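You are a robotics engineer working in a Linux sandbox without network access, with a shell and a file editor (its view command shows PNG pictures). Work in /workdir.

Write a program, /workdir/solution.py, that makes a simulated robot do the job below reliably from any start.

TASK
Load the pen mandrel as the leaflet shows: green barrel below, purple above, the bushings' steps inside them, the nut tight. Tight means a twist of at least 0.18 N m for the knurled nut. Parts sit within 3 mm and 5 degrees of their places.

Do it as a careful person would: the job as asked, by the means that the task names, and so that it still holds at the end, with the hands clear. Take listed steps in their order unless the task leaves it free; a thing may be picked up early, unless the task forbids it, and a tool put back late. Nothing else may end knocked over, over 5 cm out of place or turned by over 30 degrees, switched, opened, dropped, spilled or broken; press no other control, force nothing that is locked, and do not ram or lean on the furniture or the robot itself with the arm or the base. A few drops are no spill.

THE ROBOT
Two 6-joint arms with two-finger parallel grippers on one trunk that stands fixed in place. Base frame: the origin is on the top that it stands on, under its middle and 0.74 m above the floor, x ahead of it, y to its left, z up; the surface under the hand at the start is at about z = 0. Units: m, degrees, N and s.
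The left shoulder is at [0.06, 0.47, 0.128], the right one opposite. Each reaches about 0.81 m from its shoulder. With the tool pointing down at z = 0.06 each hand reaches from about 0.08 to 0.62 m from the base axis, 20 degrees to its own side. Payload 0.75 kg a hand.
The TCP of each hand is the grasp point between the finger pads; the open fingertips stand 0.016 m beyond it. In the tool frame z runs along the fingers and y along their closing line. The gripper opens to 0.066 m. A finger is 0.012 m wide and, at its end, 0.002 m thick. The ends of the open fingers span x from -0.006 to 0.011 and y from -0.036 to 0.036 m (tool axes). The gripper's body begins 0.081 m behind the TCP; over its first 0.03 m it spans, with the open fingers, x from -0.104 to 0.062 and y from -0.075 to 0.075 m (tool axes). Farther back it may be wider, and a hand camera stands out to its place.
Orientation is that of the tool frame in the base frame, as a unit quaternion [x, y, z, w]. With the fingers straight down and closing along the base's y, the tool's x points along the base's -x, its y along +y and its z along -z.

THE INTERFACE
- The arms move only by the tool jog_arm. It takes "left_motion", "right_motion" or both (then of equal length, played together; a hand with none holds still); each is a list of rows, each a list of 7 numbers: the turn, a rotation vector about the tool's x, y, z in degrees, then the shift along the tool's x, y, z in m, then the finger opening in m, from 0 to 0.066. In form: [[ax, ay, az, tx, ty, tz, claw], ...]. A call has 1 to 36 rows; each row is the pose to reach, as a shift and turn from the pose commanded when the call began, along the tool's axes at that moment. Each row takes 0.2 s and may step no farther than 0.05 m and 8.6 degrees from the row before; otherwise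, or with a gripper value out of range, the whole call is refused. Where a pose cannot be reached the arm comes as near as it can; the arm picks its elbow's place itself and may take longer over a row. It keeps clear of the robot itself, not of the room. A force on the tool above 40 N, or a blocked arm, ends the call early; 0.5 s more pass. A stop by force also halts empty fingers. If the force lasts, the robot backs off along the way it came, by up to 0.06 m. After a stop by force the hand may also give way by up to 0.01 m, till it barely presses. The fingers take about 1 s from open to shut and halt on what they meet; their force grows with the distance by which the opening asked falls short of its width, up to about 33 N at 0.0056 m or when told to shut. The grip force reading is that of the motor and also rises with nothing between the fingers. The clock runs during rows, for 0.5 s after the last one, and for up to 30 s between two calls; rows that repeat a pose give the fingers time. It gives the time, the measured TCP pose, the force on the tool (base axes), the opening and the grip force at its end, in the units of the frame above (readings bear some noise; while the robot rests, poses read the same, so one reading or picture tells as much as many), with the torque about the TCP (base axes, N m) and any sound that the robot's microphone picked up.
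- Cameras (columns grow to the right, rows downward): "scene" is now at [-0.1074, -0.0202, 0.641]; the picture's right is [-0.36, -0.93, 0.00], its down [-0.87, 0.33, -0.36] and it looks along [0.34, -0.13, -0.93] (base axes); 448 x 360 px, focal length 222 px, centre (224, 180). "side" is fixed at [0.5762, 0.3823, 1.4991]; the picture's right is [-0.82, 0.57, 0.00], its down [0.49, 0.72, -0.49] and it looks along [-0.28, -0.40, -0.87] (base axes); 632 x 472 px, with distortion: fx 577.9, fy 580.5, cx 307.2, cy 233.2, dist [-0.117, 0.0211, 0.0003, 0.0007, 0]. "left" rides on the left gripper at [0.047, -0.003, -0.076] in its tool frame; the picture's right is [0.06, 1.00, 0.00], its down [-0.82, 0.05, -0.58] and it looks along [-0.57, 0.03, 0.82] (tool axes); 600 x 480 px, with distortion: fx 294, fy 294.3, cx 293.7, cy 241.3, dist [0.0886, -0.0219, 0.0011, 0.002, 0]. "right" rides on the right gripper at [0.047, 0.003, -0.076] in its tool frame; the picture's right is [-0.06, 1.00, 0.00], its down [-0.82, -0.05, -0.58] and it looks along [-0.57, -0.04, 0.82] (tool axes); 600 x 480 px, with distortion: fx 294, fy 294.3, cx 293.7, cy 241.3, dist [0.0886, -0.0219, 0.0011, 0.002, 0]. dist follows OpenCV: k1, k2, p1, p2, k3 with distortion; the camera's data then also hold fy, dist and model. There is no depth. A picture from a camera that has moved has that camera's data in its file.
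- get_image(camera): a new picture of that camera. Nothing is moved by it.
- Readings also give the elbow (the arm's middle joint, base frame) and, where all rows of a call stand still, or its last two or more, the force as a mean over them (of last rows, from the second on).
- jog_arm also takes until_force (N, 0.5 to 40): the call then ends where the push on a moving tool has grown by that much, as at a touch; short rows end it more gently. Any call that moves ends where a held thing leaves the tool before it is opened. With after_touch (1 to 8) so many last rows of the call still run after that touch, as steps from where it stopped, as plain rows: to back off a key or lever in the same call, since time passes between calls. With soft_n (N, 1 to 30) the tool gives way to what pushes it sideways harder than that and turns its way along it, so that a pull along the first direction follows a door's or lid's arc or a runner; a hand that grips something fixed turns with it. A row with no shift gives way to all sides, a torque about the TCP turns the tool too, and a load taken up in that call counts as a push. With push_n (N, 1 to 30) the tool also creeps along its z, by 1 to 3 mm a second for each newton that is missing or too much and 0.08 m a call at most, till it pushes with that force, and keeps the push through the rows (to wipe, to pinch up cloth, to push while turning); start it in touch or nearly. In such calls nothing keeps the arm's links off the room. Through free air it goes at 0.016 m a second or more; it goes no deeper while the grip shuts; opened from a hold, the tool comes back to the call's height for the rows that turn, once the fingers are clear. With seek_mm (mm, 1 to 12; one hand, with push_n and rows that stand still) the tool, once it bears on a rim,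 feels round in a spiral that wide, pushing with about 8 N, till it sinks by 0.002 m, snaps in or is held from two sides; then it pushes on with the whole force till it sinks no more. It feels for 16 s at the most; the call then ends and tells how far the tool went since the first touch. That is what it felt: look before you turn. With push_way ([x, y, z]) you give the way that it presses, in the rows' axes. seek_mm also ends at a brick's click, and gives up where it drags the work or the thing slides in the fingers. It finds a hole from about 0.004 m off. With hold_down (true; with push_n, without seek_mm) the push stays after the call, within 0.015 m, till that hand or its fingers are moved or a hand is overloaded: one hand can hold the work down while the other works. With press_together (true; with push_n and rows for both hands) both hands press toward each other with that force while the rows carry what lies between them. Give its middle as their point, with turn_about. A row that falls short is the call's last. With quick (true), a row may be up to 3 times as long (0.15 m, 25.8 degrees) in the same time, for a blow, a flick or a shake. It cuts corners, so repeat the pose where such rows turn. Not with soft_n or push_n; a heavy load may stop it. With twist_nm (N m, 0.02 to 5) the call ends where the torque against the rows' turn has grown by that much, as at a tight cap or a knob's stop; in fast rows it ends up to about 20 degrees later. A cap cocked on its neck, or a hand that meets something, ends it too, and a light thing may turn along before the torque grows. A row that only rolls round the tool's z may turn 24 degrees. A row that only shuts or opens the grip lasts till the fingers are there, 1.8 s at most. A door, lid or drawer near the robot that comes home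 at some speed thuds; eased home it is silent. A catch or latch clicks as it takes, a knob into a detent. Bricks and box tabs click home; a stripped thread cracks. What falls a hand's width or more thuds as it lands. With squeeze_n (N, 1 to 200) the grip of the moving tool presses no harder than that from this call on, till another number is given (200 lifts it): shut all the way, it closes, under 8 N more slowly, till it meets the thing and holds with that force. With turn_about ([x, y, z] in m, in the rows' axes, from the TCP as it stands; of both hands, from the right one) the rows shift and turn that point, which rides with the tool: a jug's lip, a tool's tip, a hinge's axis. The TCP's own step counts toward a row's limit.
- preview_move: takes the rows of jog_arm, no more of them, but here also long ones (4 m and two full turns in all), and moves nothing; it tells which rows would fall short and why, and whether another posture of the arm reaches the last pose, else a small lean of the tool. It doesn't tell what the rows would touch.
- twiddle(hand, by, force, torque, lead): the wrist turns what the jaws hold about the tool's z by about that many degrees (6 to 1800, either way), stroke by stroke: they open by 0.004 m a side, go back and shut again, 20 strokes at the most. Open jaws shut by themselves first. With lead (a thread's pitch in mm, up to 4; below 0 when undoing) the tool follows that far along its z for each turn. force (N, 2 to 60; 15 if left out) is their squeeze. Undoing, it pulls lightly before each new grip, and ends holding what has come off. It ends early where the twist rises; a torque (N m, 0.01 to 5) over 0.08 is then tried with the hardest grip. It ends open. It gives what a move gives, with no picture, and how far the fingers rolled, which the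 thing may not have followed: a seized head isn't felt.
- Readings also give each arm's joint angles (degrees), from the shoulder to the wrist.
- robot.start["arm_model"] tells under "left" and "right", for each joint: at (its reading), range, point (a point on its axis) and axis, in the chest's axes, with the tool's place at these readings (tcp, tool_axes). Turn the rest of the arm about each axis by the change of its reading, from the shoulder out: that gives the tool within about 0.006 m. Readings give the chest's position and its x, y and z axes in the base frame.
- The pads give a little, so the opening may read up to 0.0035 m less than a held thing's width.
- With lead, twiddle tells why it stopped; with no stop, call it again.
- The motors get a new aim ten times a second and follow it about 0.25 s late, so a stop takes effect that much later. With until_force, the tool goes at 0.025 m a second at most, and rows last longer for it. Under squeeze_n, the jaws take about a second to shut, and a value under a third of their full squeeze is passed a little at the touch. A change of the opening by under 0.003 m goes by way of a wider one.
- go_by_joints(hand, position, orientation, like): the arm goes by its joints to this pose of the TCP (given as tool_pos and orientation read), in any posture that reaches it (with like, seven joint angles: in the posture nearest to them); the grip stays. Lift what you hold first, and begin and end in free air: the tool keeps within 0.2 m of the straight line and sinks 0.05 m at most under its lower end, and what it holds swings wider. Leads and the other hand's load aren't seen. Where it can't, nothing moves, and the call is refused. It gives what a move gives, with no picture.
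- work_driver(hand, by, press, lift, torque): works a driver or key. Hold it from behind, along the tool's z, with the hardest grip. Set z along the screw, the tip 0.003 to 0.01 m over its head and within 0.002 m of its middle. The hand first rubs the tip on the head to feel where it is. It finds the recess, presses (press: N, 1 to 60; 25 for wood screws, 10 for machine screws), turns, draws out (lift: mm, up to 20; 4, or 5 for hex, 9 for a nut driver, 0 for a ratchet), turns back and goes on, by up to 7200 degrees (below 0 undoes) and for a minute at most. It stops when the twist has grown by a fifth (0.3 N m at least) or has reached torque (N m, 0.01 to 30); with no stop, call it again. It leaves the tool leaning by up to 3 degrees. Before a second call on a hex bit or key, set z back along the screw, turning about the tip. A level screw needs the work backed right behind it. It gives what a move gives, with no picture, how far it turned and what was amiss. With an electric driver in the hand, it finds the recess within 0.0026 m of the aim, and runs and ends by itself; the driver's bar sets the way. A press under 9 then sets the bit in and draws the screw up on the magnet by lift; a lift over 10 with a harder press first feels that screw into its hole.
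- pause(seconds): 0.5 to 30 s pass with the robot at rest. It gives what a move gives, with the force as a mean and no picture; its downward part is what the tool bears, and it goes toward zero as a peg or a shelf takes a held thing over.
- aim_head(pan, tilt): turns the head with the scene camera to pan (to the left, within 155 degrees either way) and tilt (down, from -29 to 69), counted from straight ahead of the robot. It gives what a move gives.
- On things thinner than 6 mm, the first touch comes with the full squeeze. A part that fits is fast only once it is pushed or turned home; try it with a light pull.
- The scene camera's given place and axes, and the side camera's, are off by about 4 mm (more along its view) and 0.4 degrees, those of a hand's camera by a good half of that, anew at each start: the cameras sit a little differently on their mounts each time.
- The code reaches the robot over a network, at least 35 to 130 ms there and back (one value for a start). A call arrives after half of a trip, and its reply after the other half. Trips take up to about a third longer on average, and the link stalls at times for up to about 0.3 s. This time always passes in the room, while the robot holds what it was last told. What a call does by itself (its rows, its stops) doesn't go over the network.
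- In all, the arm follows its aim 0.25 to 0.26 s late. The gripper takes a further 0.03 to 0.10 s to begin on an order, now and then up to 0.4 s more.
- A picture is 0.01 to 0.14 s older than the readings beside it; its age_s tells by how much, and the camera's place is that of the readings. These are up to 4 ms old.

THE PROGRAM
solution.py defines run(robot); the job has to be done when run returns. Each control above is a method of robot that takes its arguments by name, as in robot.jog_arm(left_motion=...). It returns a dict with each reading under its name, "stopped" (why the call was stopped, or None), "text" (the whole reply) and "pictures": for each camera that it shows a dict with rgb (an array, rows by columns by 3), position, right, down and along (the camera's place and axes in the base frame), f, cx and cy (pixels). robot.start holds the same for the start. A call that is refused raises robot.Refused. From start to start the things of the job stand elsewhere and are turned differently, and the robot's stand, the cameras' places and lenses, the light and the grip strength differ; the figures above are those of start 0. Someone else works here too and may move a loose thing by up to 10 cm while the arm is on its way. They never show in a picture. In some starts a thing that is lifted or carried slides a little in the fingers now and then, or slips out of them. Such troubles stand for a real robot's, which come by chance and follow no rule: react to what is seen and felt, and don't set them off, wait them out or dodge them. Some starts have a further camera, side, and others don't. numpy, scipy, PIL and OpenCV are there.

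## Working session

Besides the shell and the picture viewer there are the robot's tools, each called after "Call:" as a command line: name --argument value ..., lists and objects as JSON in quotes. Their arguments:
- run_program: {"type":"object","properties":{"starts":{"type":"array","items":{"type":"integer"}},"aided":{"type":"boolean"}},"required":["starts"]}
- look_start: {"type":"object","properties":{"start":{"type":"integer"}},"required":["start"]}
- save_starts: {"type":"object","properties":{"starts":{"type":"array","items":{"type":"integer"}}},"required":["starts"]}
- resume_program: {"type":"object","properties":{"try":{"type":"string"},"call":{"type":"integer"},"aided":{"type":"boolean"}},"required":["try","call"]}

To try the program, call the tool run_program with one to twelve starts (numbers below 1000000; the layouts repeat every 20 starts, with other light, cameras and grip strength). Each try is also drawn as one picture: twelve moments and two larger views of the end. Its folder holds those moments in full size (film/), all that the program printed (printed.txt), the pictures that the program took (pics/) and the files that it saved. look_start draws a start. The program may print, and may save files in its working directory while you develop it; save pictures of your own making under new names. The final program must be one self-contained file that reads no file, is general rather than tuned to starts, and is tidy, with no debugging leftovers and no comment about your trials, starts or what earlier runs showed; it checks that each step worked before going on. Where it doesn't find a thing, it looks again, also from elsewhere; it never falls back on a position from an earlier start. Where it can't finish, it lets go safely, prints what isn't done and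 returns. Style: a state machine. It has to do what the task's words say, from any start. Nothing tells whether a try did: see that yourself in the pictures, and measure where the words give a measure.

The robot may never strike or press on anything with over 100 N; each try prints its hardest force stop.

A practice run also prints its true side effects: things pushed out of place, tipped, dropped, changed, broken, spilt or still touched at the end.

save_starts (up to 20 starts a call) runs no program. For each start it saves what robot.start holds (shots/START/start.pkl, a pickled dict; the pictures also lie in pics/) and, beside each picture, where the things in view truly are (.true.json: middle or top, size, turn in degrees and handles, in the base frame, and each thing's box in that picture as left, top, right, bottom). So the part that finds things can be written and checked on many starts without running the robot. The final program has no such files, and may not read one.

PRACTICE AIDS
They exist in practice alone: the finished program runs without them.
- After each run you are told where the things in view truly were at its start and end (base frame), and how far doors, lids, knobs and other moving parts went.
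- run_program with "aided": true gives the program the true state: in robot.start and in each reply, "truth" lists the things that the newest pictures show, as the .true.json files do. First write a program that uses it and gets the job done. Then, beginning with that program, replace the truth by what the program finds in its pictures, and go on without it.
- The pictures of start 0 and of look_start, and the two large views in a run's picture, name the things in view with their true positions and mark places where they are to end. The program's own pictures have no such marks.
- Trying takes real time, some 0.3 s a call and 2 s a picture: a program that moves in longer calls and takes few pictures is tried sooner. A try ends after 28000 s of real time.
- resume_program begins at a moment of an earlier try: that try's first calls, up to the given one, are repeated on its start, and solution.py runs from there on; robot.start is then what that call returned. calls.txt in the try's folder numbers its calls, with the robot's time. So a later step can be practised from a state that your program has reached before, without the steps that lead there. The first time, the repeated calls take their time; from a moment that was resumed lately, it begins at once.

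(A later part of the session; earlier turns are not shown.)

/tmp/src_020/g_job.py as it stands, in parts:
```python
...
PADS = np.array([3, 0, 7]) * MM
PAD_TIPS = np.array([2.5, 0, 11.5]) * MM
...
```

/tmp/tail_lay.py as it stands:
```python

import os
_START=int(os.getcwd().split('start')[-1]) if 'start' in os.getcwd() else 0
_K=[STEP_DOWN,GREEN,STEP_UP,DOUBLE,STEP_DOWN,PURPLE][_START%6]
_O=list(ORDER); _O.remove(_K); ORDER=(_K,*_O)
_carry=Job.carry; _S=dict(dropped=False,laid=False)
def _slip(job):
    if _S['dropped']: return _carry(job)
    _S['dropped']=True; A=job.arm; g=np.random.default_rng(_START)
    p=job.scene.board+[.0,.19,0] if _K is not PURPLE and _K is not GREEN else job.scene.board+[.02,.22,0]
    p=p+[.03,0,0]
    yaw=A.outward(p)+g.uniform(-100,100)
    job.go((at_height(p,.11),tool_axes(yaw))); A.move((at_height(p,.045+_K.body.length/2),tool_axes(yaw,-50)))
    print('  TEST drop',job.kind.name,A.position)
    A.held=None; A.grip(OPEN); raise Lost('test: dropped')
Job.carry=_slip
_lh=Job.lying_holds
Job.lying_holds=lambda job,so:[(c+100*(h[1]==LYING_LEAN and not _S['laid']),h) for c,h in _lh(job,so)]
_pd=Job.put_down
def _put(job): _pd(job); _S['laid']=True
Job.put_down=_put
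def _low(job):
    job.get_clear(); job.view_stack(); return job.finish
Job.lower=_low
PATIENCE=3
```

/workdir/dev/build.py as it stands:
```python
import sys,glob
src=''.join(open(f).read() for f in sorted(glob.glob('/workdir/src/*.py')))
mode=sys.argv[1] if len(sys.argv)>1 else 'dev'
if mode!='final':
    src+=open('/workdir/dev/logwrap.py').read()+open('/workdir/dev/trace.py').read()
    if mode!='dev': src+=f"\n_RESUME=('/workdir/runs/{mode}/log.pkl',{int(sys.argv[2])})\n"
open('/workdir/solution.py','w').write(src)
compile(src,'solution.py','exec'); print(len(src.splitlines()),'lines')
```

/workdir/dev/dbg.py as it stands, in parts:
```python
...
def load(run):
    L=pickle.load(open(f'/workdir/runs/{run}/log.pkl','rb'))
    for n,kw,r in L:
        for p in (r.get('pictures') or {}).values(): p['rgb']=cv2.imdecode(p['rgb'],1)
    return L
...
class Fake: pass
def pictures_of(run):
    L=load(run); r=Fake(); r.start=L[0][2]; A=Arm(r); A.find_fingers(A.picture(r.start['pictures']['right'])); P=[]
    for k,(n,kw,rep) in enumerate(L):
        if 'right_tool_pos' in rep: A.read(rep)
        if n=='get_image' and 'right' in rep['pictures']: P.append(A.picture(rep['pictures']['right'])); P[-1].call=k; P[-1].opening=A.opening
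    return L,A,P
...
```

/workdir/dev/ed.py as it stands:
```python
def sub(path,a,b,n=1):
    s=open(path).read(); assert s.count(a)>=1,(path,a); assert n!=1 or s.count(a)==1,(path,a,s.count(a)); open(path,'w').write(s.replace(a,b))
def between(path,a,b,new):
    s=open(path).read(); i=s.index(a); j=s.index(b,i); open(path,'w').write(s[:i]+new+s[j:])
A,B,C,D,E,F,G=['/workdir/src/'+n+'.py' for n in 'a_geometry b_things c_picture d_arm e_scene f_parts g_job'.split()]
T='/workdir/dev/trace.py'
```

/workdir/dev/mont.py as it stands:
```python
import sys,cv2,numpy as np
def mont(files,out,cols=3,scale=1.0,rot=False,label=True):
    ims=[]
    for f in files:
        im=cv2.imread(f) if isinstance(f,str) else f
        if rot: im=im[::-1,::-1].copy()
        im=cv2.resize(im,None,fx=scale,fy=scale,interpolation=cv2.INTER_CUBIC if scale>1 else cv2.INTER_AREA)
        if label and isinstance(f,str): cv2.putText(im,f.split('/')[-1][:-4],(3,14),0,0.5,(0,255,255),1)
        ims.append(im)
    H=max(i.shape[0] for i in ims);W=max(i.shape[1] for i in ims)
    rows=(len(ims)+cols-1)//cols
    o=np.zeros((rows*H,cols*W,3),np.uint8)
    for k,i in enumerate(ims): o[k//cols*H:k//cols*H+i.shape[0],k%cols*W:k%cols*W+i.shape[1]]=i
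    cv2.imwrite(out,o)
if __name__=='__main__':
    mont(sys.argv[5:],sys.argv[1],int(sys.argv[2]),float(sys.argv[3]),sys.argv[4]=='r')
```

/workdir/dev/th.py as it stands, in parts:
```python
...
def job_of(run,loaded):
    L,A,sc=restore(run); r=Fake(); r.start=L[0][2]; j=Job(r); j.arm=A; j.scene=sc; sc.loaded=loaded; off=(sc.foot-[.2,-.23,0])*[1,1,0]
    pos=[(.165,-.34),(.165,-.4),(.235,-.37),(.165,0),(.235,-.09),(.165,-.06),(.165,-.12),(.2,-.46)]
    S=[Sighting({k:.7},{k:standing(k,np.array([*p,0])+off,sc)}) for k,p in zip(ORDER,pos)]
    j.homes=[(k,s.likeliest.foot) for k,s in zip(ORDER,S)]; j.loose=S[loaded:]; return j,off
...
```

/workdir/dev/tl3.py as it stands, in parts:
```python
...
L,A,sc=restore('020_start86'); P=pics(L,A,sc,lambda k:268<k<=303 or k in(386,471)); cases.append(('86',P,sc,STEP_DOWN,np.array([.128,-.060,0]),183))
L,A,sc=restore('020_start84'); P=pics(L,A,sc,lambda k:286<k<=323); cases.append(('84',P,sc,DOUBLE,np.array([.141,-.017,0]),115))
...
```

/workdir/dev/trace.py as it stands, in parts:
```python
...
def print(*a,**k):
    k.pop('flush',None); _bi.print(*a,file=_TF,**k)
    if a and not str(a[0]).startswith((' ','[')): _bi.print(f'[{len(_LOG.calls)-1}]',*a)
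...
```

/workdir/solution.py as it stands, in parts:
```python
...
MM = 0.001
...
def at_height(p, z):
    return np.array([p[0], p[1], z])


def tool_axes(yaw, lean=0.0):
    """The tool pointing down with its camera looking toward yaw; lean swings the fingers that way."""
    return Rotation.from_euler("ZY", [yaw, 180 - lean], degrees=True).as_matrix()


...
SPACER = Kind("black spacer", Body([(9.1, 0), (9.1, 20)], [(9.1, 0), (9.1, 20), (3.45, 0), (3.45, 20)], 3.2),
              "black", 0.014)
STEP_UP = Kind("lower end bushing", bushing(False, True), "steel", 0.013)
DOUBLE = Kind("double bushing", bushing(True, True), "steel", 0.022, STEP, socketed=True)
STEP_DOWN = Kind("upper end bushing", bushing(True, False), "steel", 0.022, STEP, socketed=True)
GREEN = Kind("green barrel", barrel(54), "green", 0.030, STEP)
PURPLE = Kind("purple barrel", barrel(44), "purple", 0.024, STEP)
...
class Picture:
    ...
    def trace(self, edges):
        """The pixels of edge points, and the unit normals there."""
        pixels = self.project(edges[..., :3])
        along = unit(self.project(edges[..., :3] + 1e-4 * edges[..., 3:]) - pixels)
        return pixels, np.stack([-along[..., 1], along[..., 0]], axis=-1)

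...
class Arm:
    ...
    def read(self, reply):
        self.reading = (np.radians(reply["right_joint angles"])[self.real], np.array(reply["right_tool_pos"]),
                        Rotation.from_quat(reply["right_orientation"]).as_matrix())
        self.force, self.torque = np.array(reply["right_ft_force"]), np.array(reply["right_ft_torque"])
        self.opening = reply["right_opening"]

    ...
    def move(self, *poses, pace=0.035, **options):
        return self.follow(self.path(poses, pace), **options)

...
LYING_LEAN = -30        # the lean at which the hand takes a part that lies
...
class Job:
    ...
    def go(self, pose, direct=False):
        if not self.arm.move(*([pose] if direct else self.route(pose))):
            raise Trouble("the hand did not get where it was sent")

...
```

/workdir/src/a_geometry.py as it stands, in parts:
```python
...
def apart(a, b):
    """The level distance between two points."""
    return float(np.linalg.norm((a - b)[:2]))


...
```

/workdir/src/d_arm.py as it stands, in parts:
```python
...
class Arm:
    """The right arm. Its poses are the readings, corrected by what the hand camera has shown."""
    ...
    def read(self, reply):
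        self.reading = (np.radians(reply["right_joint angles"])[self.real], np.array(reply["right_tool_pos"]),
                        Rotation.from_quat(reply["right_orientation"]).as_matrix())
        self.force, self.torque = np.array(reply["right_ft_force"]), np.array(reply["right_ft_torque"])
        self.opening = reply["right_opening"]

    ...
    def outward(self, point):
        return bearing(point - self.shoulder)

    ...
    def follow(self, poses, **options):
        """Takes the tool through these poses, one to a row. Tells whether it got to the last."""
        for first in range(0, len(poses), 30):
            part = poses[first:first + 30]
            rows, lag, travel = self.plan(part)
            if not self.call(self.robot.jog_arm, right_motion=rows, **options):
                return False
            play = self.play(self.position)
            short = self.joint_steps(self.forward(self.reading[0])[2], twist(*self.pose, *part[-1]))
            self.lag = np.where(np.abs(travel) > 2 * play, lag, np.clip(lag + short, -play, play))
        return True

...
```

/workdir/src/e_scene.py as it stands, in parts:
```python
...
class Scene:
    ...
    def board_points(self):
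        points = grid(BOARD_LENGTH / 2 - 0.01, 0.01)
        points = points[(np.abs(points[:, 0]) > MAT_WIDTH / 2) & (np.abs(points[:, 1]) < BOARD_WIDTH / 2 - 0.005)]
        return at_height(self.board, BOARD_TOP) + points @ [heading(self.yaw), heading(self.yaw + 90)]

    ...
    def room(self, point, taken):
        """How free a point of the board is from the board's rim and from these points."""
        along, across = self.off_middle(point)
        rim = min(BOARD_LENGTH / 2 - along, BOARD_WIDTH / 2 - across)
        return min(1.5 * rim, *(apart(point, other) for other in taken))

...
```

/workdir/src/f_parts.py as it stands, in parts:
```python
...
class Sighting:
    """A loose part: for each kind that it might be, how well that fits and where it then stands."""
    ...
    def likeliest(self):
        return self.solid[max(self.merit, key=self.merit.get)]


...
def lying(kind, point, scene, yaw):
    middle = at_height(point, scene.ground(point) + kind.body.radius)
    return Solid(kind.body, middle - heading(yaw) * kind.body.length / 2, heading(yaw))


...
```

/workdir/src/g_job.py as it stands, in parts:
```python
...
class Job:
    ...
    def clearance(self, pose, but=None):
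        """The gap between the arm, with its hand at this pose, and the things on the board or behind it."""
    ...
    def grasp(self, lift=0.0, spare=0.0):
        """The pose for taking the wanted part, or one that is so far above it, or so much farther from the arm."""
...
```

```bash
cd /workdir/dev && sed -n '1,12p' th.py | sed '/^for i in range(8)/,$d' > thlib.py && python - <<'E'
from thlib import *
for i in (0,1,2,3,4,5,6):
    j,off=job_of('020_start86',i); j.loose=j.loose[1:]; k=j.kind; sc=j.scene; A=j.arm; A.claw=2*k.body.radius+.011
    taken=[*(f for _,f in j.homes),*(o.likeliest.middle for o in j.loose)]
    pts=sorted(sc.board_points(),key=lambda p:-sc.room(p,taken))[:60]
    print(k.name)
    for tw in (0,40,70,90,-40,-90):
        ok=[]
        for n,p in enumerate(pts):
            j.part=Sighting({k:1.},{k:lying(k,p,sc,A.outward(p)+tw)}); j.hold=(0,-30,PAD_TIPS)
            g=min(j.clearance(j.grasp(l,spare=s)) for l,s in ((0,0),(0,.02),(.05,0),(.12,0)))
            j.hold=(180,0,PAD_TIPS); g2=j.clearance(j.grasp())
            if min(g,g2)>.005: ok.append((n,(p-off)[:2].round(2).tolist(),round(float(sc.room(p,taken)),3),round(float(g),3)))
        print('  ',tw,len(ok),ok[:3])
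E
```

```text
black spacer
   0 0 []
   40 0 []
   70 1 [(6, [0.23, -0.03], 0.061, 0.007)]
   90 11 [(0, [0.23, -0.02], 0.066, 0.008), (1, [0.23, -0.01], 0.064, 0.007), (2, [0.23, 0.0], 0.063, 0.007)]
   -40 0 []
   -90 0 []
lower end bushing
   0 0 []
   40 0 []
   70 2 [(0, [0.23, -0.02], 0.066, 0.005), (5, [0.22, -0.03], 0.061, 0.006)]
   90 10 [(0, [0.23, -0.02], 0.066, 0.008), (1, [0.23, -0.01], 0.064, 0.006), (2, [0.23, 0.0], 0.063, 0.005)]
   -40 0 []
   -90 0 []
green barrel
   0 0 []
   40 0 []
   70 1 [(6, [0.23, -0.03], 0.061, 0.008)]
   90 11 [(0, [0.23, -0.02], 0.066, 0.007), (1, [0.23, -0.01], 0.064, 0.008), (2, [0.23, 0.0], 0.063, 0.008)]
   -40 0 []
   -90 0 []
double bushing
   0 0 []
   40 0 []
   70 4 [(5, [0.22, -0.03], 0.061, 0.008), (6, [0.23, -0.03], 0.061, 0.012), (17, [0.22, -0.02], 0.057, 0.007)]
   90 16 [(0, [0.23, -0.02], 0.066, 0.008), (1, [0.23, -0.01], 0.064, 0.016), (2, [0.23, 0.0], 0.063, 0.015)]
   -40 0 []
   -90 0 []
purple barrel
   0 0 []
   40 0 []
   70 7 [(5, [0.22, -0.03], 0.061, 0.008), (6, [0.23, -0.03], 0.061, 0.011), (10, [0.24, -0.03], 0.06, 0.01)]
   90 21 [(0, [0.23, -0.02], 0.066, 0.007), (1, [0.23, -0.01], 0.064, 0.014), (2, [0.23, 0.0], 0.063, 0.017)]
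   -40 0 []
   -90 0 []
upper end bushing
   0 0 []
   40 0 []
   70 8 [(5, [0.22, -0.03], 0.061, 0.008), (6, [0.23, -0.03], 0.061, 0.01), (10, [0.24, -0.03], 0.06, 0.007)]
   90 24 [(0, [0.23, -0.02], 0.066, 0.013), (1, [0.23, -0.01], 0.064, 0.015), (2, [0.23, 0.0], 0.063, 0.014)]
   -40 0 []
   -90 0 []
black spacer
   0 0 []
   40 0 []
   70 7 [(5, [0.22, -0.03], 0.061, 0.007), (6, [0.23, -0.03], 0.061, 0.012), (10, [0.24, -0.03], 0.06, 0.009)]
   90 26 [(0, [0.23, -0.02], 0.066, 0.014), (1, [0.23, -0.01], 0.064, 0.017), (2, [0.23, 0.0], 0.063, 0.016)]
   -40 0 []
   -90 0 []
```

```bash
cd /workdir/dev && python - <<'E'
from ed import *
between(G,'''        aslant = 0 if hold[0] == 0''','''            if all(self.clearance(pose) > 5 * MM''','''        points = sorted(scene.board_points(), key=lambda point: -scene.room(point, taken))[:25]
        for point, aslant in product(points, (90, -90, 40)):
            self.part = Sighting({kind: 1.0}, {kind: lying(kind, point, scene, arm.outward(point) + aslant)})
            poses = []
            for self.hold in ((0, LYING_LEAN, PAD_TIPS), hold):
                poses.append(self.grasp(spare=0.01))
''')
E
python - <<'E'
s=open('/tmp/tail_lay.py').read()
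a=s.index("    p=job.scene.board+"); b=s.index("    print('  TEST drop'")
s=s[:a]+'''    p=job.scene.board+[.035,.205,0]
    yaw=A.outward(p)+g.uniform(80,125)
    z=next(z for z in np.arange(.04+_K.body.length/2,.2,.005) if job.clearance((at_height(p,z),tool_axes(yaw,-48)))>.012)
    job.go((at_height(p,.11),tool_axes(yaw))); A.move((at_height(p,z),tool_axes(yaw,-48)))
'''+s[b:]
s=s.replace("[STEP_DOWN,GREEN,STEP_UP,DOUBLE,STEP_DOWN,PURPLE][_START%6]","[STEP_DOWN,GREEN,STEP_UP,DOUBLE,SPACER,PURPLE][_START%6]")
open('/tmp/tail_lay.py','w').write(s)
E
cd /workdir && python - <<'E'
import glob
src=''.join(open(f).read() for f in sorted(glob.glob('/workdir/src/*.py')))
src+=open('/tmp/tail_lay.py').read()+open('dev/logwrap.py').read()+open('dev/trace.py').read()
open('solution.py','w').write(src); compile(src,'s','exec')
E
tail -30 runs/024_start90/solution.py | head -5; grep -n "_START=\|# ---- dev tracing\|_LOG *=" runs/024_start90/solution.py solution.py; cat dev/logwrap.py
```

```text
def _tr(job):
    for n,kw,r in reversed(_LOG.calls):
        if r.get('truth'): return [(t['name'][:1],t['centre'],t.get('yaw'),t.get('tilt')) for t in r['truth'] if t['name'] in('mandrel stand','knurled nut')]
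_wrap(Job,'take_nut',lambda r,job,*a: print('      took',job.placed.foot,_tr(job)))
_wrap(Arm,'roll',lambda r,A,by,rows,**k: print('      rolled',r,'j7 %.0f'%np.degrees(A.reading[0][5]),A.torque[2],A.opening))
runs/024_start90/solution.py:1660:_LOG = None
runs/024_start90/solution.py:1663:    _LOG = _Log(robot, _load(_RESUME[0])[:_RESUME[1] + 1] if _RESUME else None)
runs/024_start90/solution.py:1669:# ---- dev tracing
runs/024_start90/solution.py:1758:_START=int(os.getcwd().split('start')[-1]) if 'start' in os.getcwd() else 0
solution.py:1637:_START=int(os.getcwd().split('start')[-1]) if 'start' in os.getcwd() else 0
solution.py:1694:_LOG = None
solution.py:1697:    _LOG = _Log(robot, _load(_RESUME[0])[:_RESUME[1] + 1] if _RESUME else None)
solution.py:1703:# ---- dev tracing


# ---- dev logging
import pickle as _pickle
class _Log:
    def __init__(s, robot, replay=None):
        s._r = robot; s.Refused = robot.Refused; s.start = robot.start; s.calls = []; s.replay = replay or []
        if replay: s.start = replay.pop(0)[2]
        s.calls.append(('start', {}, s._pack(s.start)))
    @staticmethod
    def _pack(r):
        r = dict(r)
        if r.get('pictures'):
            r['pictures'] = {c: dict(p, rgb=cv2.imencode('.png', p['rgb'])[1]) for c, p in r['pictures'].items() if c in ('right', 'scene')}
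        return r
    def __getattr__(s, name):
        def call(**kw):
            if s.replay:
                n, _, r = s.replay.pop(0)
                assert n == name, (n, name)
            else:
                try: r = getattr(s._r, name)(**kw)
                except s.Refused as e:
                    s.calls.append((name, kw, dict(refused=str(e)))); raise
            s.calls.append((name, kw, s._pack(r)))
            if 'refused' in r: raise s.Refused(r['refused'])
            return r
        return call
def _load(path):
    L = _pickle.load(open(path, 'rb'))
    for n, kw, r in L:
        for p in (r.get('pictures') or {}).values(): p['rgb'] = cv2.imdecode(p['rgb'], 1)
    return L
_run = run
_LOG = None
def run(robot):
    global _LOG
    _LOG = _Log(robot, _load(_RESUME[0])[:_RESUME[1] + 1] if _RESUME else None)
    try: _run(_LOG)
    finally: _pickle.dump(_LOG.calls, open('log.pkl', 'wb'))
_RESUME = None
```

```bash
cd /workdir && python dev/build.py dev && cat /tmp/tail_lay.py >> solution.py && python -c "compile(open('solution.py').read(),'s','exec')"
```

```text
1764 lines
```

Call:
run_program --starts '[90,91,92,93,94,95]' --aided true

```text
start 90: the program ran to its end; ended at 346 s after 132 calls; force stops 0; side effects: none; picture: runs/025_start90/film.png
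truly, at the start (base frame, m): green pen barrel middle [0.235, -0.37, 0.041], turned 90.0 degrees; purple pen barrel middle [0.235, -0.09, 0.036], turned 90.0 degrees; knurled nut middle [0.2, -0.46, 0.023], turned -90.0 degrees; mandrel leaflet middle [0.437, -0.287, 0.133], turned -83.0 degrees; blue t-shirt middle [0.342, 0.233, 0.031]; mandrel stand middle [0.2, -0.23, 0.126], turned -90.0 degrees; mandrel parts board middle [0.2, -0.23, 0.013], turned -90.0 degrees; folded green t-shirt middle [0.095, 0.195, 0.031], turned -89.0 degrees
truly, at the end (base frame, m): black spacer middle [0.165, -0.12, 0.024], turned 90.0 degrees; end bushing middle [0.165, -0.4, 0.025], turned 90.0 degrees; green pen barrel middle [0.235, -0.37, 0.041], turned 90.0 degrees; purple pen barrel middle [0.235, -0.09, 0.036], turned 90.0 degrees; end bushing middle [0.2, -0.23, 0.061], turned 93.0 degrees; black spacer middle [0.165, -0.34, 0.024], turned 90.0 degrees; knurled nut middle [0.2, -0.46, 0.023], turned -90.0 degrees; mandrel stand middle [0.2, -0.23, 0.126], turned -90.0 degrees; blue t-shirt middle [0.342, 0.233, 0.031]; mandrel parts board middle [0.2, -0.23, 0.013], turned -90.0 degrees; mandrel leaflet middle [0.437, -0.287, 0.133], turned -83.0 degrees; folded green t-shirt middle [0.095, 0.195, 0.031], turned -89.0 degrees; folded green t-shirt middle [0.105, 0.199, 0.01], turned -91.0 degrees
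[43] test: dropped
[132] Not done: upper end bushing, black spacer, lower end bushing, green barrel, double bushing, purple barrel, black spacer, knurled nut

start 91: the program ran to its end; ended at 518 s after 274 calls; force stops 0; side effects: none; picture: runs/025_start91/film.png
truly, at the start (base frame, m): black spacer middle [0.165, -0.12, 0.024], turned 90.0 degrees; green pen barrel middle [0.235, -0.37, 0.041], turned 90.0 degrees; purple pen barrel middle [0.235, -0.09, 0.036], turned 90.0 degrees; knurled nut middle [0.2, -0.46, 0.023], turned -90.0 degrees; mandrel leaflet middle [0.423, -0.319, 0.133], turned -91.0 degrees; blue t-shirt middle [0.342, 0.233, 0.031]; mandrel stand middle [0.2, -0.23, 0.126], turned -90.0 degrees; mandrel parts board middle [0.2, -0.23, 0.013], turned -90.0 degrees; folded green t-shirt middle [0.095, 0.195, 0.031], turned -89.0 degrees
truly, at the end (base frame, m): black spacer middle [0.165, -0.12, 0.024], turned 90.0 degrees; end bushing middle [0.165, -0.4, 0.025], turned 90.0 degrees; green pen barrel middle [0.238, -0.152, 0.025], turned -123.0 degrees; purple pen barrel middle [0.235, -0.09, 0.036], turned 90.0 degrees; black spacer middle [0.165, -0.34, 0.024], turned 90.0 degrees; knurled nut middle [0.2, -0.46, 0.023], turned -90.0 degrees; mandrel stand middle [0.2, -0.23, 0.126], turned -90.0 degrees; mandrel parts board middle [0.2, -0.23, 0.013], turned -90.0 degrees; blue t-shirt middle [0.342, 0.233, 0.031]; mandrel leaflet middle [0.423, -0.319, 0.133], turned -91.0 degrees; folded green t-shirt middle [0.095, 0.195, 0.031], turned -89.0 degrees
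[39] test: dropped
[127] what was taken for the green barrel is out of reach
[127] no green barrel is to be had
[249] there is no room to turn the green barrel
[268] there is no room to turn the green barrel
[274] Not done: green barrel, black spacer, lower end bushing, double bushing, purple barrel, upper end bushing, black spacer, knurled nut

start 92: the program ran to its end; ended at 342 s after 207 calls; force stops 0; side effects: none; picture: runs/025_start92/film.png
truly, at the start (base frame, m): black spacer middle [0.165, -0.12, 0.024], turned 90.0 degrees; green pen barrel middle [0.235, -0.37, 0.041], turned 90.0 degrees; double bushing middle [0.165, 0.0, 0.03], turned 90.0 degrees; purple pen barrel middle [0.235, -0.09, 0.036], turned 90.0 degrees; end bushing middle [0.165, -0.06, 0.027], turned 90.0 degrees; black spacer middle [0.165, -0.34, 0.024], turned 90.0 degrees; knurled nut middle [0.2, -0.46, 0.023], turned -90.0 degrees; mandrel leaflet middle [0.432, -0.263, 0.133], turned -89.0 degrees; blue t-shirt middle [0.342, 0.233, 0.031]; mandrel stand middle [0.2, -0.23, 0.126], turned -90.0 degrees; red t-shirt middle [0.668, -0.323, 0.031]; mandrel parts board middle [0.2, -0.23, 0.013], turned -90.0 degrees; folded green t-shirt middle [0.095, 0.195, 0.031], turned -89.0 degrees; folded green t-shirt middle [0.105, 0.199, 0.01], turned -91.0 degrees
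truly, at the end (base frame, m): black spacer middle [0.165, -0.12, 0.024], turned 90.0 degrees; end bushing middle [0.2, -0.23, 0.061], turned -126.0 degrees; green pen barrel middle [0.235, -0.37, 0.041], turned 90.0 degrees; double bushing middle [0.165, 0.0, 0.03], turned 90.0 degrees; purple pen barrel middle [0.235, -0.09, 0.036], turned 90.0 degrees; end bushing middle [0.165, -0.06, 0.027], turned 90.0 degrees; black spacer middle [0.165, -0.34, 0.024], turned 90.0 degrees; knurled nut middle [0.2, -0.46, 0.023], turned -90.0 degrees; mandrel stand middle [0.2, -0.23, 0.126], turned -90.0 degrees; mandrel parts board middle [0.2, -0.23, 0.013], turned -90.0 degrees; blue t-shirt middle [0.342, 0.233, 0.031]; mandrel leaflet middle [0.432, -0.263, 0.133], turned -89.0 degrees; folded green t-shirt middle [0.095, 0.195, 0.031], turned -89.0 degrees; folded green t-shirt middle [0.105, 0.199, 0.01], turned -91.0 degrees
[55] the fingers do not get round the lower end bushing
[142] test: dropped
[207] Not done: lower end bushing, black spacer, green barrel, double bushing, purple barrel, upper end bushing, black spacer, knurled nut

start 93: the program ran to its end; ended at 326 s after 126 calls; force stops 0; side effects: none; picture: runs/025_start93/film.png
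truly, at the start (base frame, m): black spacer middle [0.165, -0.12, 0.024], turned 90.0 degrees; end bushing middle [0.165, -0.4, 0.025], turned 90.0 degrees; green pen barrel middle [0.235, -0.37, 0.041], turned 90.0 degrees; double bushing middle [0.165, 0.0, 0.03], turned 90.0 degrees; purple pen barrel middle [0.235, -0.09, 0.036], turned 90.0 degrees; end bushing middle [0.165, -0.06, 0.027], turned 90.0 degrees; black spacer middle [0.165, -0.34, 0.024], turned 90.0 degrees; knurled nut middle [0.2, -0.46, 0.023], turned -90.0 degrees; mandrel leaflet middle [0.433, -0.316, 0.133], turned -81.0 degrees; blue t-shirt middle [0.342, 0.233, 0.031]; red t-shirt middle [0.668, -0.323, 0.031]; mandrel stand middle [0.2, -0.23, 0.126], turned -90.0 degrees; mandrel parts board middle [0.2, -0.23, 0.013], turned -90.0 degrees; folded green t-shirt middle [0.095, 0.195, 0.031], turned -89.0 degrees; folded green t-shirt middle [0.105, 0.199, 0.01], turned -91.0 degrees
truly, at the end (base frame, m): black spacer middle [0.165, -0.12, 0.024], turned 90.0 degrees; end bushing middle [0.165, -0.4, 0.025], turned 90.0 degrees; green pen barrel middle [0.235, -0.37, 0.041], turned 90.0 degrees; double bushing middle [0.2, -0.23, 0.064], turned 76.0 degrees; purple pen barrel middle [0.235, -0.09, 0.036], turned 90.0 degrees; end bushing middle [0.165, -0.06, 0.027], turned 90.0 degrees; black spacer middle [0.165, -0.34, 0.024], turned 90.0 degrees; knurled nut middle [0.2, -0.46, 0.023], turned -90.0 degrees; mandrel stand middle [0.2, -0.23, 0.126], turned -90.0 degrees; mandrel parts board middle [0.2, -0.23, 0.013], turned -90.0 degrees; blue t-shirt middle [0.342, 0.233, 0.031]; mandrel leaflet middle [0.433, -0.316, 0.133], turned -81.0 degrees; folded green t-shirt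 middle [0.095, 0.195, 0.031], turned -89.0 degrees; folded green t-shirt middle [0.105, 0.199, 0.01], turned -91.0 degrees
[43] test: dropped
[126] Not done: double bushing, black spacer, lower end bushing, green barrel, purple barrel, upper end bushing, black spacer, knurled nut

start 94: the program ran to its end; ended at 287 s after 131 calls; force stops 0; side effects: none; picture: runs/025_start94/film.png
truly, at the start (base frame, m): black spacer middle [0.165, -0.12, 0.024], turned 90.0 degrees; green pen barrel middle [0.235, -0.37, 0.041], turned 90.0 degrees; purple pen barrel middle [0.235, -0.09, 0.036], turned 90.0 degrees; knurled nut middle [0.2, -0.46, 0.023], turned -90.0 degrees; mandrel leaflet middle [0.405, -0.276, 0.133], turned -86.0 degrees; blue t-shirt middle [0.342, 0.233, 0.031]; mandrel stand middle [0.2, -0.23, 0.126], turned -90.0 degrees; mandrel parts board middle [0.2, -0.23, 0.013], turned -90.0 degrees; folded green t-shirt middle [0.095, 0.195, 0.031], turned -89.0 degrees
truly, at the end (base frame, m): black spacer middle [0.2, -0.23, 0.06], turned 86.0 degrees; end bushing middle [0.165, -0.4, 0.025], turned 90.0 degrees; green pen barrel middle [0.235, -0.37, 0.041], turned 90.0 degrees; purple pen barrel middle [0.235, -0.09, 0.036], turned 90.0 degrees; end bushing middle [0.165, -0.06, 0.027], turned 90.0 degrees; black spacer middle [0.233, -0.021, 0.023], turned -111.0 degrees; knurled nut middle [0.2, -0.46, 0.023], turned -90.0 degrees; mandrel stand middle [0.2, -0.23, 0.126], turned -90.0 degrees; mandrel parts board middle [0.2, -0.23, 0.013], turned -90.0 degrees; blue t-shirt middle [0.342, 0.233, 0.031]; mandrel leaflet middle [0.405, -0.276, 0.133], turned -86.0 degrees; folded green t-shirt middle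 [0.095, 0.195, 0.031], turned -89.0 degrees
[54] test: dropped
[131] Not done: black spacer, lower end bushing, green barrel, double bushing, purple barrel, upper end bushing, black spacer, knurled nut

start 95: the program ran to its end; ended at 703 s after 478 calls; force stops 0; side effects: none; picture: runs/025_start95/film.png
truly, at the start (base frame, m): black spacer middle [0.165, -0.12, 0.024], turned 90.0 degrees; green pen barrel middle [0.235, -0.37, 0.041], turned 90.0 degrees; purple pen barrel middle [0.235, -0.09, 0.036], turned 90.0 degrees; black spacer middle [0.165, -0.34, 0.024], turned 90.0 degrees; knurled nut middle [0.2, -0.46, 0.023], turned -90.0 degrees; mandrel leaflet middle [0.442, -0.3, 0.133], turned -96.0 degrees; blue t-shirt middle [0.342, 0.233, 0.031]; mandrel stand middle [0.2, -0.23, 0.126], turned -90.0 degrees; mandrel parts board middle [0.2, -0.23, 0.013], turned -90.0 degrees; folded green t-shirt middle [0.095, 0.195, 0.031], turned -89.0 degrees
truly, at the end (base frame, m): black spacer middle [0.165, -0.12, 0.024], turned 90.0 degrees; end bushing middle [0.165, -0.4, 0.025], turned 90.0 degrees; green pen barrel middle [0.235, -0.37, 0.041], turned 90.0 degrees; purple pen barrel middle [0.22, -0.15, 0.025], turned -162.0 degrees; black spacer middle [0.165, -0.34, 0.024], turned 90.0 degrees; knurled nut middle [0.2, -0.46, 0.023], turned -90.0 degrees; mandrel stand middle [0.2, -0.23, 0.126], turned -90.0 degrees; mandrel parts board middle [0.2, -0.23, 0.013], turned -90.0 degrees; blue t-shirt middle [0.342, 0.233, 0.031]; mandrel leaflet middle [0.442, -0.3, 0.133], turned -96.0 degrees; folded green t-shirt middle [0.095, 0.195, 0.031], turned -89.0 degrees
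[38] test: dropped
[322] there is no room to turn the purple barrel
[384] there is no room to turn the purple barrel
[471] there is no room to turn the purple barrel
[478] Not done: purple barrel, black spacer, lower end bushing, green barrel, double bushing, upper end bushing, black spacer, knurled nut
```

```bash
cd /workdir && grep -v "^      \(cal\|scene\)" runs/025_start92/trace.txt | sed -n '1,48p' | cut -c1-330; echo; grep -n "hold\|HOLD\|lay_out\|put_down\|room\|leant" runs/025_start9[0-5]/trace.txt | cut -c1-150
```

```text
[0] t=None find_mandrel lower end bushing
[1] t=None survey lower end bushing
       [ 0.1611 -0.3416  0.024 ]  {'black spacer': 0.76, 'upper end bushing': 0.47, 'lower end bushing': 0.45, 'double bushing': 0.41}
       [ 0.1966 -0.4619  0.023 ]  {'knurled nut': 0.75}
       [ 0.2319 -0.3713  0.041 ]  {'green barrel': 0.75}
       [ 0.1616 -0.1209  0.024 ]  {'black spacer': 0.74, 'upper end bushing': 0.43, 'lower end bushing': 0.41, 'double bushing': 0.37}
       [ 0.1616 -0.4012  0.0245]  {'lower end bushing': 0.72, 'upper end bushing': 0.59, 'double bushing': 0.54, 'black spacer': 0.42}
       [ 0.2317 -0.0903  0.036 ]  {'purple barrel': 0.69}
       [ 0.1619 -0.0606  0.0265]  {'upper end bushing': 0.68, 'double bushing': 0.59, 'lower end bushing': 0.49, 'black spacer': 0.44}
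       [0.1618 0.0001 0.03  ]  {'double bushing': 0.54, 'upper end bushing': 0.48, 'lower end bushing': 0.47, 'black spacer': 0.38}
[26] t=57.4 choose lower end bushing
[26] t=57.4 approach lower end bushing
      hold swing 0 lean -8 edge 0.0 
      locate lower end bushing 0.67 by [-0.   1.1  0.2]
      locate upper end bushing 0.50 by [-0.9  0.8 -0. ]
      locate double bushing 0.56 by [-0.8 -1.6 -0.6]
      locate black spacer 0.57 by [-1.2  2.8 -0.2]
[49] t=94.1 pick_up lower end bushing
      locate lower end bushing 0.64 by [ 0.2 -0.5 -0.3]
   [52] {} p [ 0.1673 -0.3977  0.039 ] f [-0.1, 1.8, 4.4] tz 0.0 w 0.045 ["right hand out of reach, approached as far as the arm can: row 1 (row 1: the arm would meet the robot's body; short by 0.005 m and 0.0 degrees)"]
   [53] {} p [ 0.1672 -0.3978  0.0388] f [0.9, 1.2, 4.6] tz 0.04 w 0.045 ["right hand out of reach, approached as far as the arm can: row 1 (row 1: the arm would meet the robot's body; short by 0.009 m and 1.0 degrees)"]
   [54] {} p [ 0.167  -0.3978  0.0387] f [0.6, 1.1, 4.1] tz 0.01 w 0.045 ["right hand out of reach, approached as far as the arm can: row 1 (row 1: the arm would meet the robot's body; short by 0.008 m and 1.0 degrees)"]
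   [55] {} p [ 0.1669 -0.3981  0.0383] f [0.8, -0.1, 5.7] tz 0.02 w 0.045 ["right hand out of reach, approached as far as the arm can: row 1 (row 1: the arm would meet the robot's body; short by 0.006 m and 1.0 degrees)"]
      settle False [ 0.   0.1  0.1  1.4  1.9 -4. ]
the fingers do not get round the lower end bushing
[55] t=100.3 recover lower end bushing
[55] t=100.3 get_clear lower end bushing
[57] t=104.8 take_stock lower end bushing
      rod [ 0.1 -0.  -0.  -0.5 -0.5  0.3] agr 0.85
      truth: [ 0.2  -0.23] yaw -90.0 
      rise lower end bushing None
[59] t=109.0 search lower end bushing
       [ 0.1963 -0.4617  0.023 ]  {'knurled nut': 0.78, 'upper end bushing': 0.16, 'double bushing': 0.14, 'lower end bushing': 0.14}
       [ 0.1611 -0.3413  0.024 ]  {'black spacer': 0.75, 'lower end bushing': 0.46, 'upper end bushing': 0.44, 'double bushing': 0.41}
       [ 0.1619 -0.1208  0.024 ]  {'black spacer': 0.72, 'upper end bushing': 0.45, 'lower end bushing': 0.44, 'double bushing': 0.41}
       [ 0.1613 -0.4012  0.0245]  {'lower end bushing': 0.71, 'upper end bushing': 0.61, 'double bushing': 0.58, 'black spacer': 0.41}
       [ 0.2314 -0.3713  0.041 ]  {'green barrel': 0.67}
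       [ 0.2321 -0.09    0.036 ]  {'purple barrel': 0.66, 'double bushing': 0.2, 'upper end bushing': 0.19, 'lower end bushing': 0.18}
       [ 0.1616 -0.0596  0.0265]  {'upper end bushing': 0.63, 'double bushing': 0.55, 'lower end bushing': 0.48, 'black spacer': 0.45}
       [0.1619 0.0004 0.03  ]  {'double bushing': 0.51, 'lower end bushing': 0.48, 'upper end bushing': 0.45, 'black spacer': 0.39}
       [ 0.3452 -0.2313  0.01  ]  {'black spacer': 0.42, 'green barrel': 0.15}
       [ 0.3454 -0.2482  0.01  ]  {'black spacer': 0.37, 'green barrel': 0.17}
       [ 0.1963 -0.4617  0.023 ]  {'knurled nut': 0.78, 'upper end bushing': 0.16, 'double bushing': 0.14, 'lower end bushing': 0.14}
       [ 0.1611 -0.3413  0.024 ]  {'black spacer': 0.75, 'lower end bushing': 0.46, 'upper end bushing': 0.44, 'double bushing': 0.41}
       [ 0.1619 -0.1208  0.024 ]  {'black spacer': 0.72, 'upper end bushing': 0.45, 'lower end bushing': 0.44, 'double bushing': 0.41}
       [ 0.1613 -0.4012  0.0245]  {'lower end bushing': 0.71, 'upper end bushing': 0.61, 'double bushing': 0.58, 'black spacer': 0.41}
       [ 0.2314 -0.3713  0.041 ]  {'green barrel': 0.67}
       [ 0.2321 -0.09    0.036 ]  {'purple barrel': 0.66, 'double bushing': 0.2, 'upper end bushing': 0.19, 'lower end bushing': 0.18}

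runs/025_start90/trace.txt:22:      hold swing -3 lean 0 edge 0.0 
runs/025_start90/trace.txt:63:      hold swing 180 lean 15 edge -0.5 LIES -81
runs/025_start90/trace.txt:74:[98] t=266.8 lay_out upper end bushing
runs/025_start90/trace.txt:75:[100] t=266.8 put_down upper end bushing
runs/025_start90/trace.txt:78:      hold swing 0 lean -30 edge -0.5 LIES 90
runs/025_start91/trace.txt:22:      hold swing 0 lean 0 edge 0.0 
runs/025_start91/trace.txt:59:      hold swing 180 lean 15 edge -13.5 LIES -85
runs/025_start91/trace.txt:70:[96] t=257.0 lay_out green barrel
runs/025_start91/trace.txt:71:[98] t=257.0 put_down green barrel
runs/025_start91/trace.txt:74:      hold swing 180 lean 15 edge -13.5 LIES -90
runs/025_start91/trace.txt:82:[116] t=293.8 lay_out green barrel
runs/025_start91/trace.txt:83:[123] t=293.8 put_down green barrel
runs/025_start91/trace.txt:86:      NO HOLD swing 180 lean 15 edge -13.5 LIES -90
runs/025_start91/trace.txt:120:      hold swing 180 lean 15 edge -13.5 LIES -91
runs/025_start91/trace.txt:129:[175] t=423.2 lay_out green barrel
runs/025_start91/trace.txt:130:[189] t=423.2 put_down green barrel
runs/025_start91/trace.txt:133:      hold swing 180 lean 0 edge -0.5 LIES -90
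runs/025_start91/trace.txt:141:[204] t=461.8 lay_out green barrel
runs/025_start91/trace.txt:142:[218] t=461.8 put_down green barrel
runs/025_start91/trace.txt:145:      hold swing 180 lean 0 edge -0.5 LIES -90
runs/025_start91/trace.txt:153:[231] t=487.3 lay_out green barrel
runs/025_start91/trace.txt:154:there is no room to turn the green barrel
runs/025_start91/trace.txt:158:[250] t=494.7 lay_out green barrel
runs/025_start91/trace.txt:159:there is no room to turn the green barrel
runs/025_start91/trace.txt:161:[268] t=494.7 put_down green barrel
runs/025_start92/trace.txt:22:      hold swing 0 lean -8 edge 0.0 
runs/025_start92/trace.txt:66:      hold swing 3 lean -16 edge 0.0 
runs/025_start92/trace.txt:108:      hold swing 0 lean 0 edge 0.0 
runs/025_start93/trace.txt:22:      hold swing 0 lean 0 edge 0.0 
runs/025_start93/trace.txt:61:      hold swing 0 lean 0 edge -0.5 LIES -58
runs/025_start93/trace.txt:72:[98] t=260.0 lay_out double bushing
runs/025_start93/trace.txt:73:[100] t=260.0 put_down double bushing
runs/025_start93/trace.txt:76:      hold swing 0 lean -30 edge -6.6 LIES 90
runs/025_start94/trace.txt:22:      hold swing -30 lean -8 edge 0.0 
runs/025_start94/trace.txt:63:      hold swing -6 lean 0 edge 0.0 
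runs/025_start95/trace.txt:22:      hold swing 0 lean 0 edge 0.0 
runs/025_start95/trace.txt:57:      hold swing 180 lean 0 edge -0.5 LIES -78
runs/025_start95/trace.txt:65:[91] t=250.1 lay_out purple barrel
runs/025_start95/trace.txt:66:[93] t=250.1 put_down purple barrel
runs/025_start95/trace.txt:69:      hold swing 180 lean 0 edge -0.5 LIES -90
runs/025_start95/trace.txt:77:[111] t=275.2 lay_out purple barrel
runs/025_start95/trace.txt:78:[119] t=275.2 put_down purple barrel
runs/025_start95/trace.txt:81:      hold swing 180 lean 15 edge -11.1 LIES -90
runs/025_start95/trace.txt:89:[134] t=306.0 lay_out purple barrel
runs/025_start95/trace.txt:90:[140] t=306.0 put_down purple barrel
runs/025_start95/trace.txt:93:      hold swing 180 lean 15 edge -11.1 LIES -140
runs/025_start95/trace.txt:101:[160] t=347.1 lay_out purple barrel
runs/025_start95/trace.txt:102:[169] t=347.1 put_down purple barrel
runs/025_start95/trace.txt:105:      hold swing 180 lean 15 edge -11.1 LIES -140
runs/025_start95/trace.txt:113:[189] t=390.4 lay_out purple barrel
runs/025_start95/trace.txt:114:[205] t=390.4 put_down purple barrel
runs/025_start95/trace.txt:117:      hold swing 180 lean 15 edge -11.1 LIES -140
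runs/025_start95/trace.txt:125:[233] t=439.1 lay_out purple barrel
runs/025_start95/trace.txt:126:[239] t=439.1 put_down purple barrel
runs/025_start95/trace.txt:129:      hold swing 180 lean 15 edge -11.1 LIES -140
runs/025_start95/trace.txt:137:[261] t=482.7 lay_out purple barrel
runs/025_start95/trace.txt:138:[277] t=482.7 put_down purple barrel
runs/025_start95/trace.txt:141:      hold swing 180 lean 15 edge -11.1 LIES -140
runs/025_start95/trace.txt:149:[300] t=528.7 lay_out purple barrel
runs/025_start95/trace.txt:150:there is no room to turn the purple barrel
runs/025_start95/trace.txt:154:[323] t=536.7 lay_out purple barrel
runs/025_start95/trace.txt:155:[339] t=536.7 put_down purple barrel
runs/025_start95/trace.txt:158:      hold swing 180 lean 15 edge -11.1 LIES -140
runs/025_start95/trace.txt:166:[362] t=580.9 lay_out purple barrel
runs/025_start95/trace.txt:167:there is no room to turn the purple barrel
runs/025_start95/trace.txt:171:[385] t=588.8 lay_out purple barrel
runs/025_start95/trace.txt:172:[401] t=588.8 put_down purple barrel
runs/025_start95/trace.txt:175:      hold swing 180 lean 15 edge -11.1 LIES -140
runs/025_start95/trace.txt:183:[423] t=631.8 lay_out purple barrel
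runs/025_start95/trace.txt:184:[429] t=631.8 put_down purple barrel
runs/025_start95/trace.txt:187:      hold swing 180 lean 15 edge -11.1 LIES -140
runs/025_start95/trace.txt:195:[449] t=673.8 lay_out purple barrel
runs/025_start95/trace.txt:196:there is no room to turn the purple barrel
runs/025_start95/trace.txt:198:[471] t=673.8 put_down purple barrel
```

```bash
cd /workdir/dev && python - <<'E'
from dbg import *
L=load('025_start92'); r=Fake(); r.start=L[0][2]; A=Arm(r)
for i in list(range(44,57))+list(range(128,142)):
    n,kw,rep=L[i]
    if 'right_tool_pos' in rep:
        A.read(rep); p=A.reading[1]+A.reading[2]@PADS
        print(i,n,len(kw.get('right_motion',[])),np.round(kw['right_motion'][-1],4),'r %.4f z %.4f'%(apart(p,A.shoulder),p[2]),np.degrees(A.reading[0]).round(1),[l[:150] for l in rep['text'].split('\n') if 'reach' in l])
    else: print(i,n,rep.get('text','')[:150].replace('\n',' | '))
print()
L=load('025_start91')
for i in range(96,125):
    n,kw,rep=L[i]
    if 'right_tool_pos' in rep: print(i,n,rep['right_tool_pos'],rep['right_joint angles'])
    else: print(i,n,len(kw.get('right_motion',[])),rep.get('text','')[:200].replace('\n',' | '))
E
```

```text
44 preview_move right hand would fall short: row 12, 13 (row 12: the arm would meet the robot's body; short by 0.01 m and 0.0 degrees; no clear posture reaches the la
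45 preview_move right hand would fall short: row 10, 11, 12 (row 10: the arm would meet the robot's body; short by 0.012 m and 0.0 degrees; no clear posture reaches t
46 preview_move right hand would fall short: row 11, 12 (row 11: the arm would meet the robot's body; short by 0.03 m and 0.0 degrees; no clear posture reaches the la
47 preview_move every row is in reach
48 jog_arm 20 [  1.9644   7.7225 -34.3209   0.0239   0.0324   0.0853   0.045 ] r 0.1323 z 0.0753 [ 34.9 -32.2 148.6   0.3  70.2  -2. ] []
49 get_image taken
50 jog_arm 5 [-0.0616 -0.0719  0.1245 -0.0032 -0.0016  0.0371  0.045 ] r 0.1322 z 0.0392 [ 34.6 -26.9 153.4   0.3  60.   -2.4] []
51 get_image taken
52 jog_arm 1 [-0.0795  0.1129  0.3861  0.0045 -0.0007  0.0126  0.045 ] r 0.1285 z 0.0312 [ 34.1 -26.2 154.8   0.3  58.   -2.5] ["right hand out of reach, approached as far as the arm can: row 1 (row 1: the arm would meet the robot's body; short by 0.005 m and 0.0 degrees)"]
53 jog_arm 1 [-0.1659  0.5852 -0.0703  0.0028  0.0017  0.0078  0.045 ] r 0.1283 z 0.0310 [ 34.1 -26.2 154.9   0.3  58.   -2.5] ["right hand out of reach, approached as far as the arm can: row 1 (row 1: the arm would meet the robot's body; short by 0.009 m and 1.0 degrees)"]
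54 jog_arm 1 [-0.1688  0.5891 -0.0304  0.0008  0.0016  0.0073  0.045 ] r 0.1282 z 0.0309 [ 34.1 -26.2 154.9   0.3  58.   -2.5] ["right hand out of reach, approached as far as the arm can: row 1 (row 1: the arm would meet the robot's body; short by 0.008 m and 1.0 degrees)"]
55 jog_arm 1 [-0.169   0.5886 -0.3033  0.0006  0.0015  0.0072  0.045 ] r 0.1279 z 0.0305 [ 34.1 -26.1 155.    0.3  57.8  -2.5] ["right hand out of reach, approached as far as the arm can: row 1 (row 1: the arm would meet the robot's body; short by 0.006 m and 1.0 degrees)"]
56 jog_arm 14 [ 0.0584 -7.9682  0.0496 -0.0134  0.0005 -0.2583  0.045 ] r 0.1699 z 0.2800 [ 33.5 -34.1 109.3   0.6 104.4  -2.9] []
128 get_image taken
129 jog_arm 5 [ 0.8662  0.9133 -0.3874 -0.0081 -0.0035  0.0389  0.045 ] r 0.1290 z 0.0359 [ 35.4 -19.2 150.   -0.2  64.1  -4.2] []
130 get_image taken
131 jog_arm 1 [ 0.0142 -0.1395  0.4743 -0.0001 -0.0014  0.011   0.045 ] r 0.1259 z 0.0257 [ 35.1 -17.9 151.5  -0.4  61.2  -4.4] []
132 jog_arm 1 [ 0.0295 -0.5372  0.1392 -0.004   0.001  -0.0017  0.045 ] r 0.1270 z 0.0237 [ 35.1 -17.4 151.6  -0.4  60.5  -3.9] []
133 jog_arm 1 [-0.0678 -0.6438 -0.8237 -0.003   0.0011 -0.0043  0.045 ] r 0.1290 z 0.0252 [ 35.9 -17.4 151.1  -0.4  60.8  -3.7] []
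134 jog_arm 1 [-0.1722  0.9267  0.2104  0.007  -0.0006  0.0045  0.045 ] r 0.1271 z 0.0253 [ 35.8 -17.8 151.5  -0.3  60.9  -4. ] []
135 jog_arm 1 [-0.1373  0.1515  0.2573 -0.0004 -0.001   0.0013  0.045 ] r 0.1260 z 0.0240 [ 35.  -17.3 151.6  -0.1  60.8  -4.5] []
136 jog_arm 1 [ 0.526  -0.613  -0.4603 -0.002   0.0005 -0.0024  0.045 ] r 0.1271 z 0.0247 [ 35.4 -17.6 151.6  -0.3  60.7  -4.5] []
137 jog_arm 3 [0. 0. 0. 0. 0. 0. 0.] r 0.1270 z 0.0246 [ 35.7 -17.7 151.6  -0.3  60.7  -4.1] []
138 jog_arm 5 [-0.0726 -0.7706 -0.2421  0.0006  0.0003 -0.0232  0.    ] r 0.1291 z 0.0449 [ 35.7 -21.3 149.3  -0.4  66.2  -4.2] []
139 jog_arm 30 [  13.9579   -9.2096 -112.5615   -0.1572    0.2103   -0.2816    0.    ] r 0.4046 z 0.2835 [ 69.2  10.9  63.9   0.  105.1 -83.9] []
140 jog_arm 12 [  0.8762  -0.0063 -25.1412  -0.0052  -0.0743   0.1835   0.    ] r 0.4805 z 0.1005 [  68.7   25.5   77.3    0.3   76.2 -110. ] []
141 jog_arm 8 [-3.2746 47.4849 -1.2245 -0.0048  0.0073  0.0654  0.    ] r 0.4802 z 0.0432 [ 87.2  31.7  93.  -52.9  67.3 -64.7] []

96 jog_arm [0.2232, -0.0224, 0.0555] [76.5, 30.3, 0.0, 81.1, -16.6, 71.9, 98.9]
97 preview_move 23 every row is in reach
98 preview_move 24 every row is in reach
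99 jog_arm [0.1918, -0.0998, 0.2884] [74.4, 7.5, 0.0, 69.3, -8.0, 102.6, 44.3]
100 jog_arm [0.224, -0.0185, 0.0824] [76.4, 30.3, 0.0, 75.7, -15.6, 78.6, 101.0]
101 jog_arm [0.2232, -0.0185, 0.0345] [76.6, 33.5, 0.0, 79.8, -16.7, 71.5, 103.9]
102 jog_arm [0.2232, -0.0192, 0.0351] [76.7, 33.5, 0.0, 79.8, -16.9, 71.8, 103.8]
103 preview_move 25 right hand would fall short: row 18, 19, 20, 21, 22 (row 18: joint 6 at its end (1 is at the shoulder); short by 0.002 m and 94.0 degrees; another posture of the arm reaches the last pose)
104 preview_move 24 right hand would fall short: row 17, 18, 19, 20, 21 (row 17: joint 6 at its end (1 is at the shoulder); short by 0.001 m and 96.0 degrees; another posture of the arm reaches the last pose)
105 preview_move 24 right hand would fall short: row 17, 18, 19, 20, 21 (row 17: joint 6 at its end (1 is at the shoulder); short by 0.002 m and 97.0 degrees; another posture of the arm reaches the last pose)
106 preview_move 24 right hand would fall short: row 17, 18, 19, 20, 21, 22, 24 (row 17: joint 6 at its end (1 is at the shoulder); short by 0.001 m and 95.0 degrees; another posture of the arm reaches the last pose)
107 preview_move 24 right hand would fall short: row 17, 18, 19, 20, 21, 22, 23, 24 (row 17: joint 6 at its end (1 is at the shoulder); short by 0.002 m and 96.0 degrees; another posture of the arm reaches the last pose)
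108 preview_move 25 every row is in reach
109 jog_arm [0.1939, -0.1011, 0.2858] [72.1, 7.2, 0.0, 69.9, -4.0, 102.0, 24.2]
110 jog_arm [0.2254, -0.0183, 0.082] [76.4, 30.5, 0.0, 75.4, -16.0, 78.6, 101.2]
111 get_image 0 taken
112 jog_arm [0.2253, -0.0192, 0.0431] [76.3, 33.6, 0.0, 78.0, -16.3, 74.3, 104.3]
113 get_image 0 taken
114 jog_arm [0.2244, -0.0192, 0.0345] [76.4, 33.9, 0.0, 79.1, -16.3, 72.5, 104.9]
115 jog_arm [0.224, -0.0194, 0.0331] [76.5, 34.0, 0.0, 79.4, -16.7, 72.1, 105.4]
116 jog_arm [0.2233, -0.0178, 0.0564] [76.6, 32.2, 0.0, 77.6, -16.2, 75.1, 104.1]
117 preview_move 24 right hand would fall short: row 17, 18, 19, 20, 21, 22, 23, 24 (row 17: joint 6 at its end (1 is at the shoulder); short by 0.001 m and 96.0 degrees; another posture of the arm reaches the last pose)
118 preview_move 24 right hand would fall short: row 17, 18, 19, 20, 21, 22, 23, 24 (row 17: joint 6 at its end (1 is at the shoulder); short by 0.001 m and 96.0 degrees; another posture of the arm reaches the last pose)
119 preview_move 24 right hand would fall short: row 17, 18, 19, 20, 21, 22, 23, 24 (row 17: joint 6 at its end (1 is at the shoulder); short by 0.002 m and 96.0 degrees; another posture of the arm reaches the last pose)
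120 preview_move 23 every row is in reach
121 preview_move 23 right hand would fall short: row 17, 18, 19, 20, 21, 22, 23 (row 17: joint 6 at its end (1 is at the shoulder); short by 0.002 m and 96.0 degrees; another posture of the arm reaches the last pose)
122 preview_move 23 every row is in reach
123 preview_move 24 every row is in reach
124 jog_arm [0.2213, -0.1494, 0.2892] [65.5, 0.6, 0.0, 77.7, -4.1, 101.0, 25.3]
```

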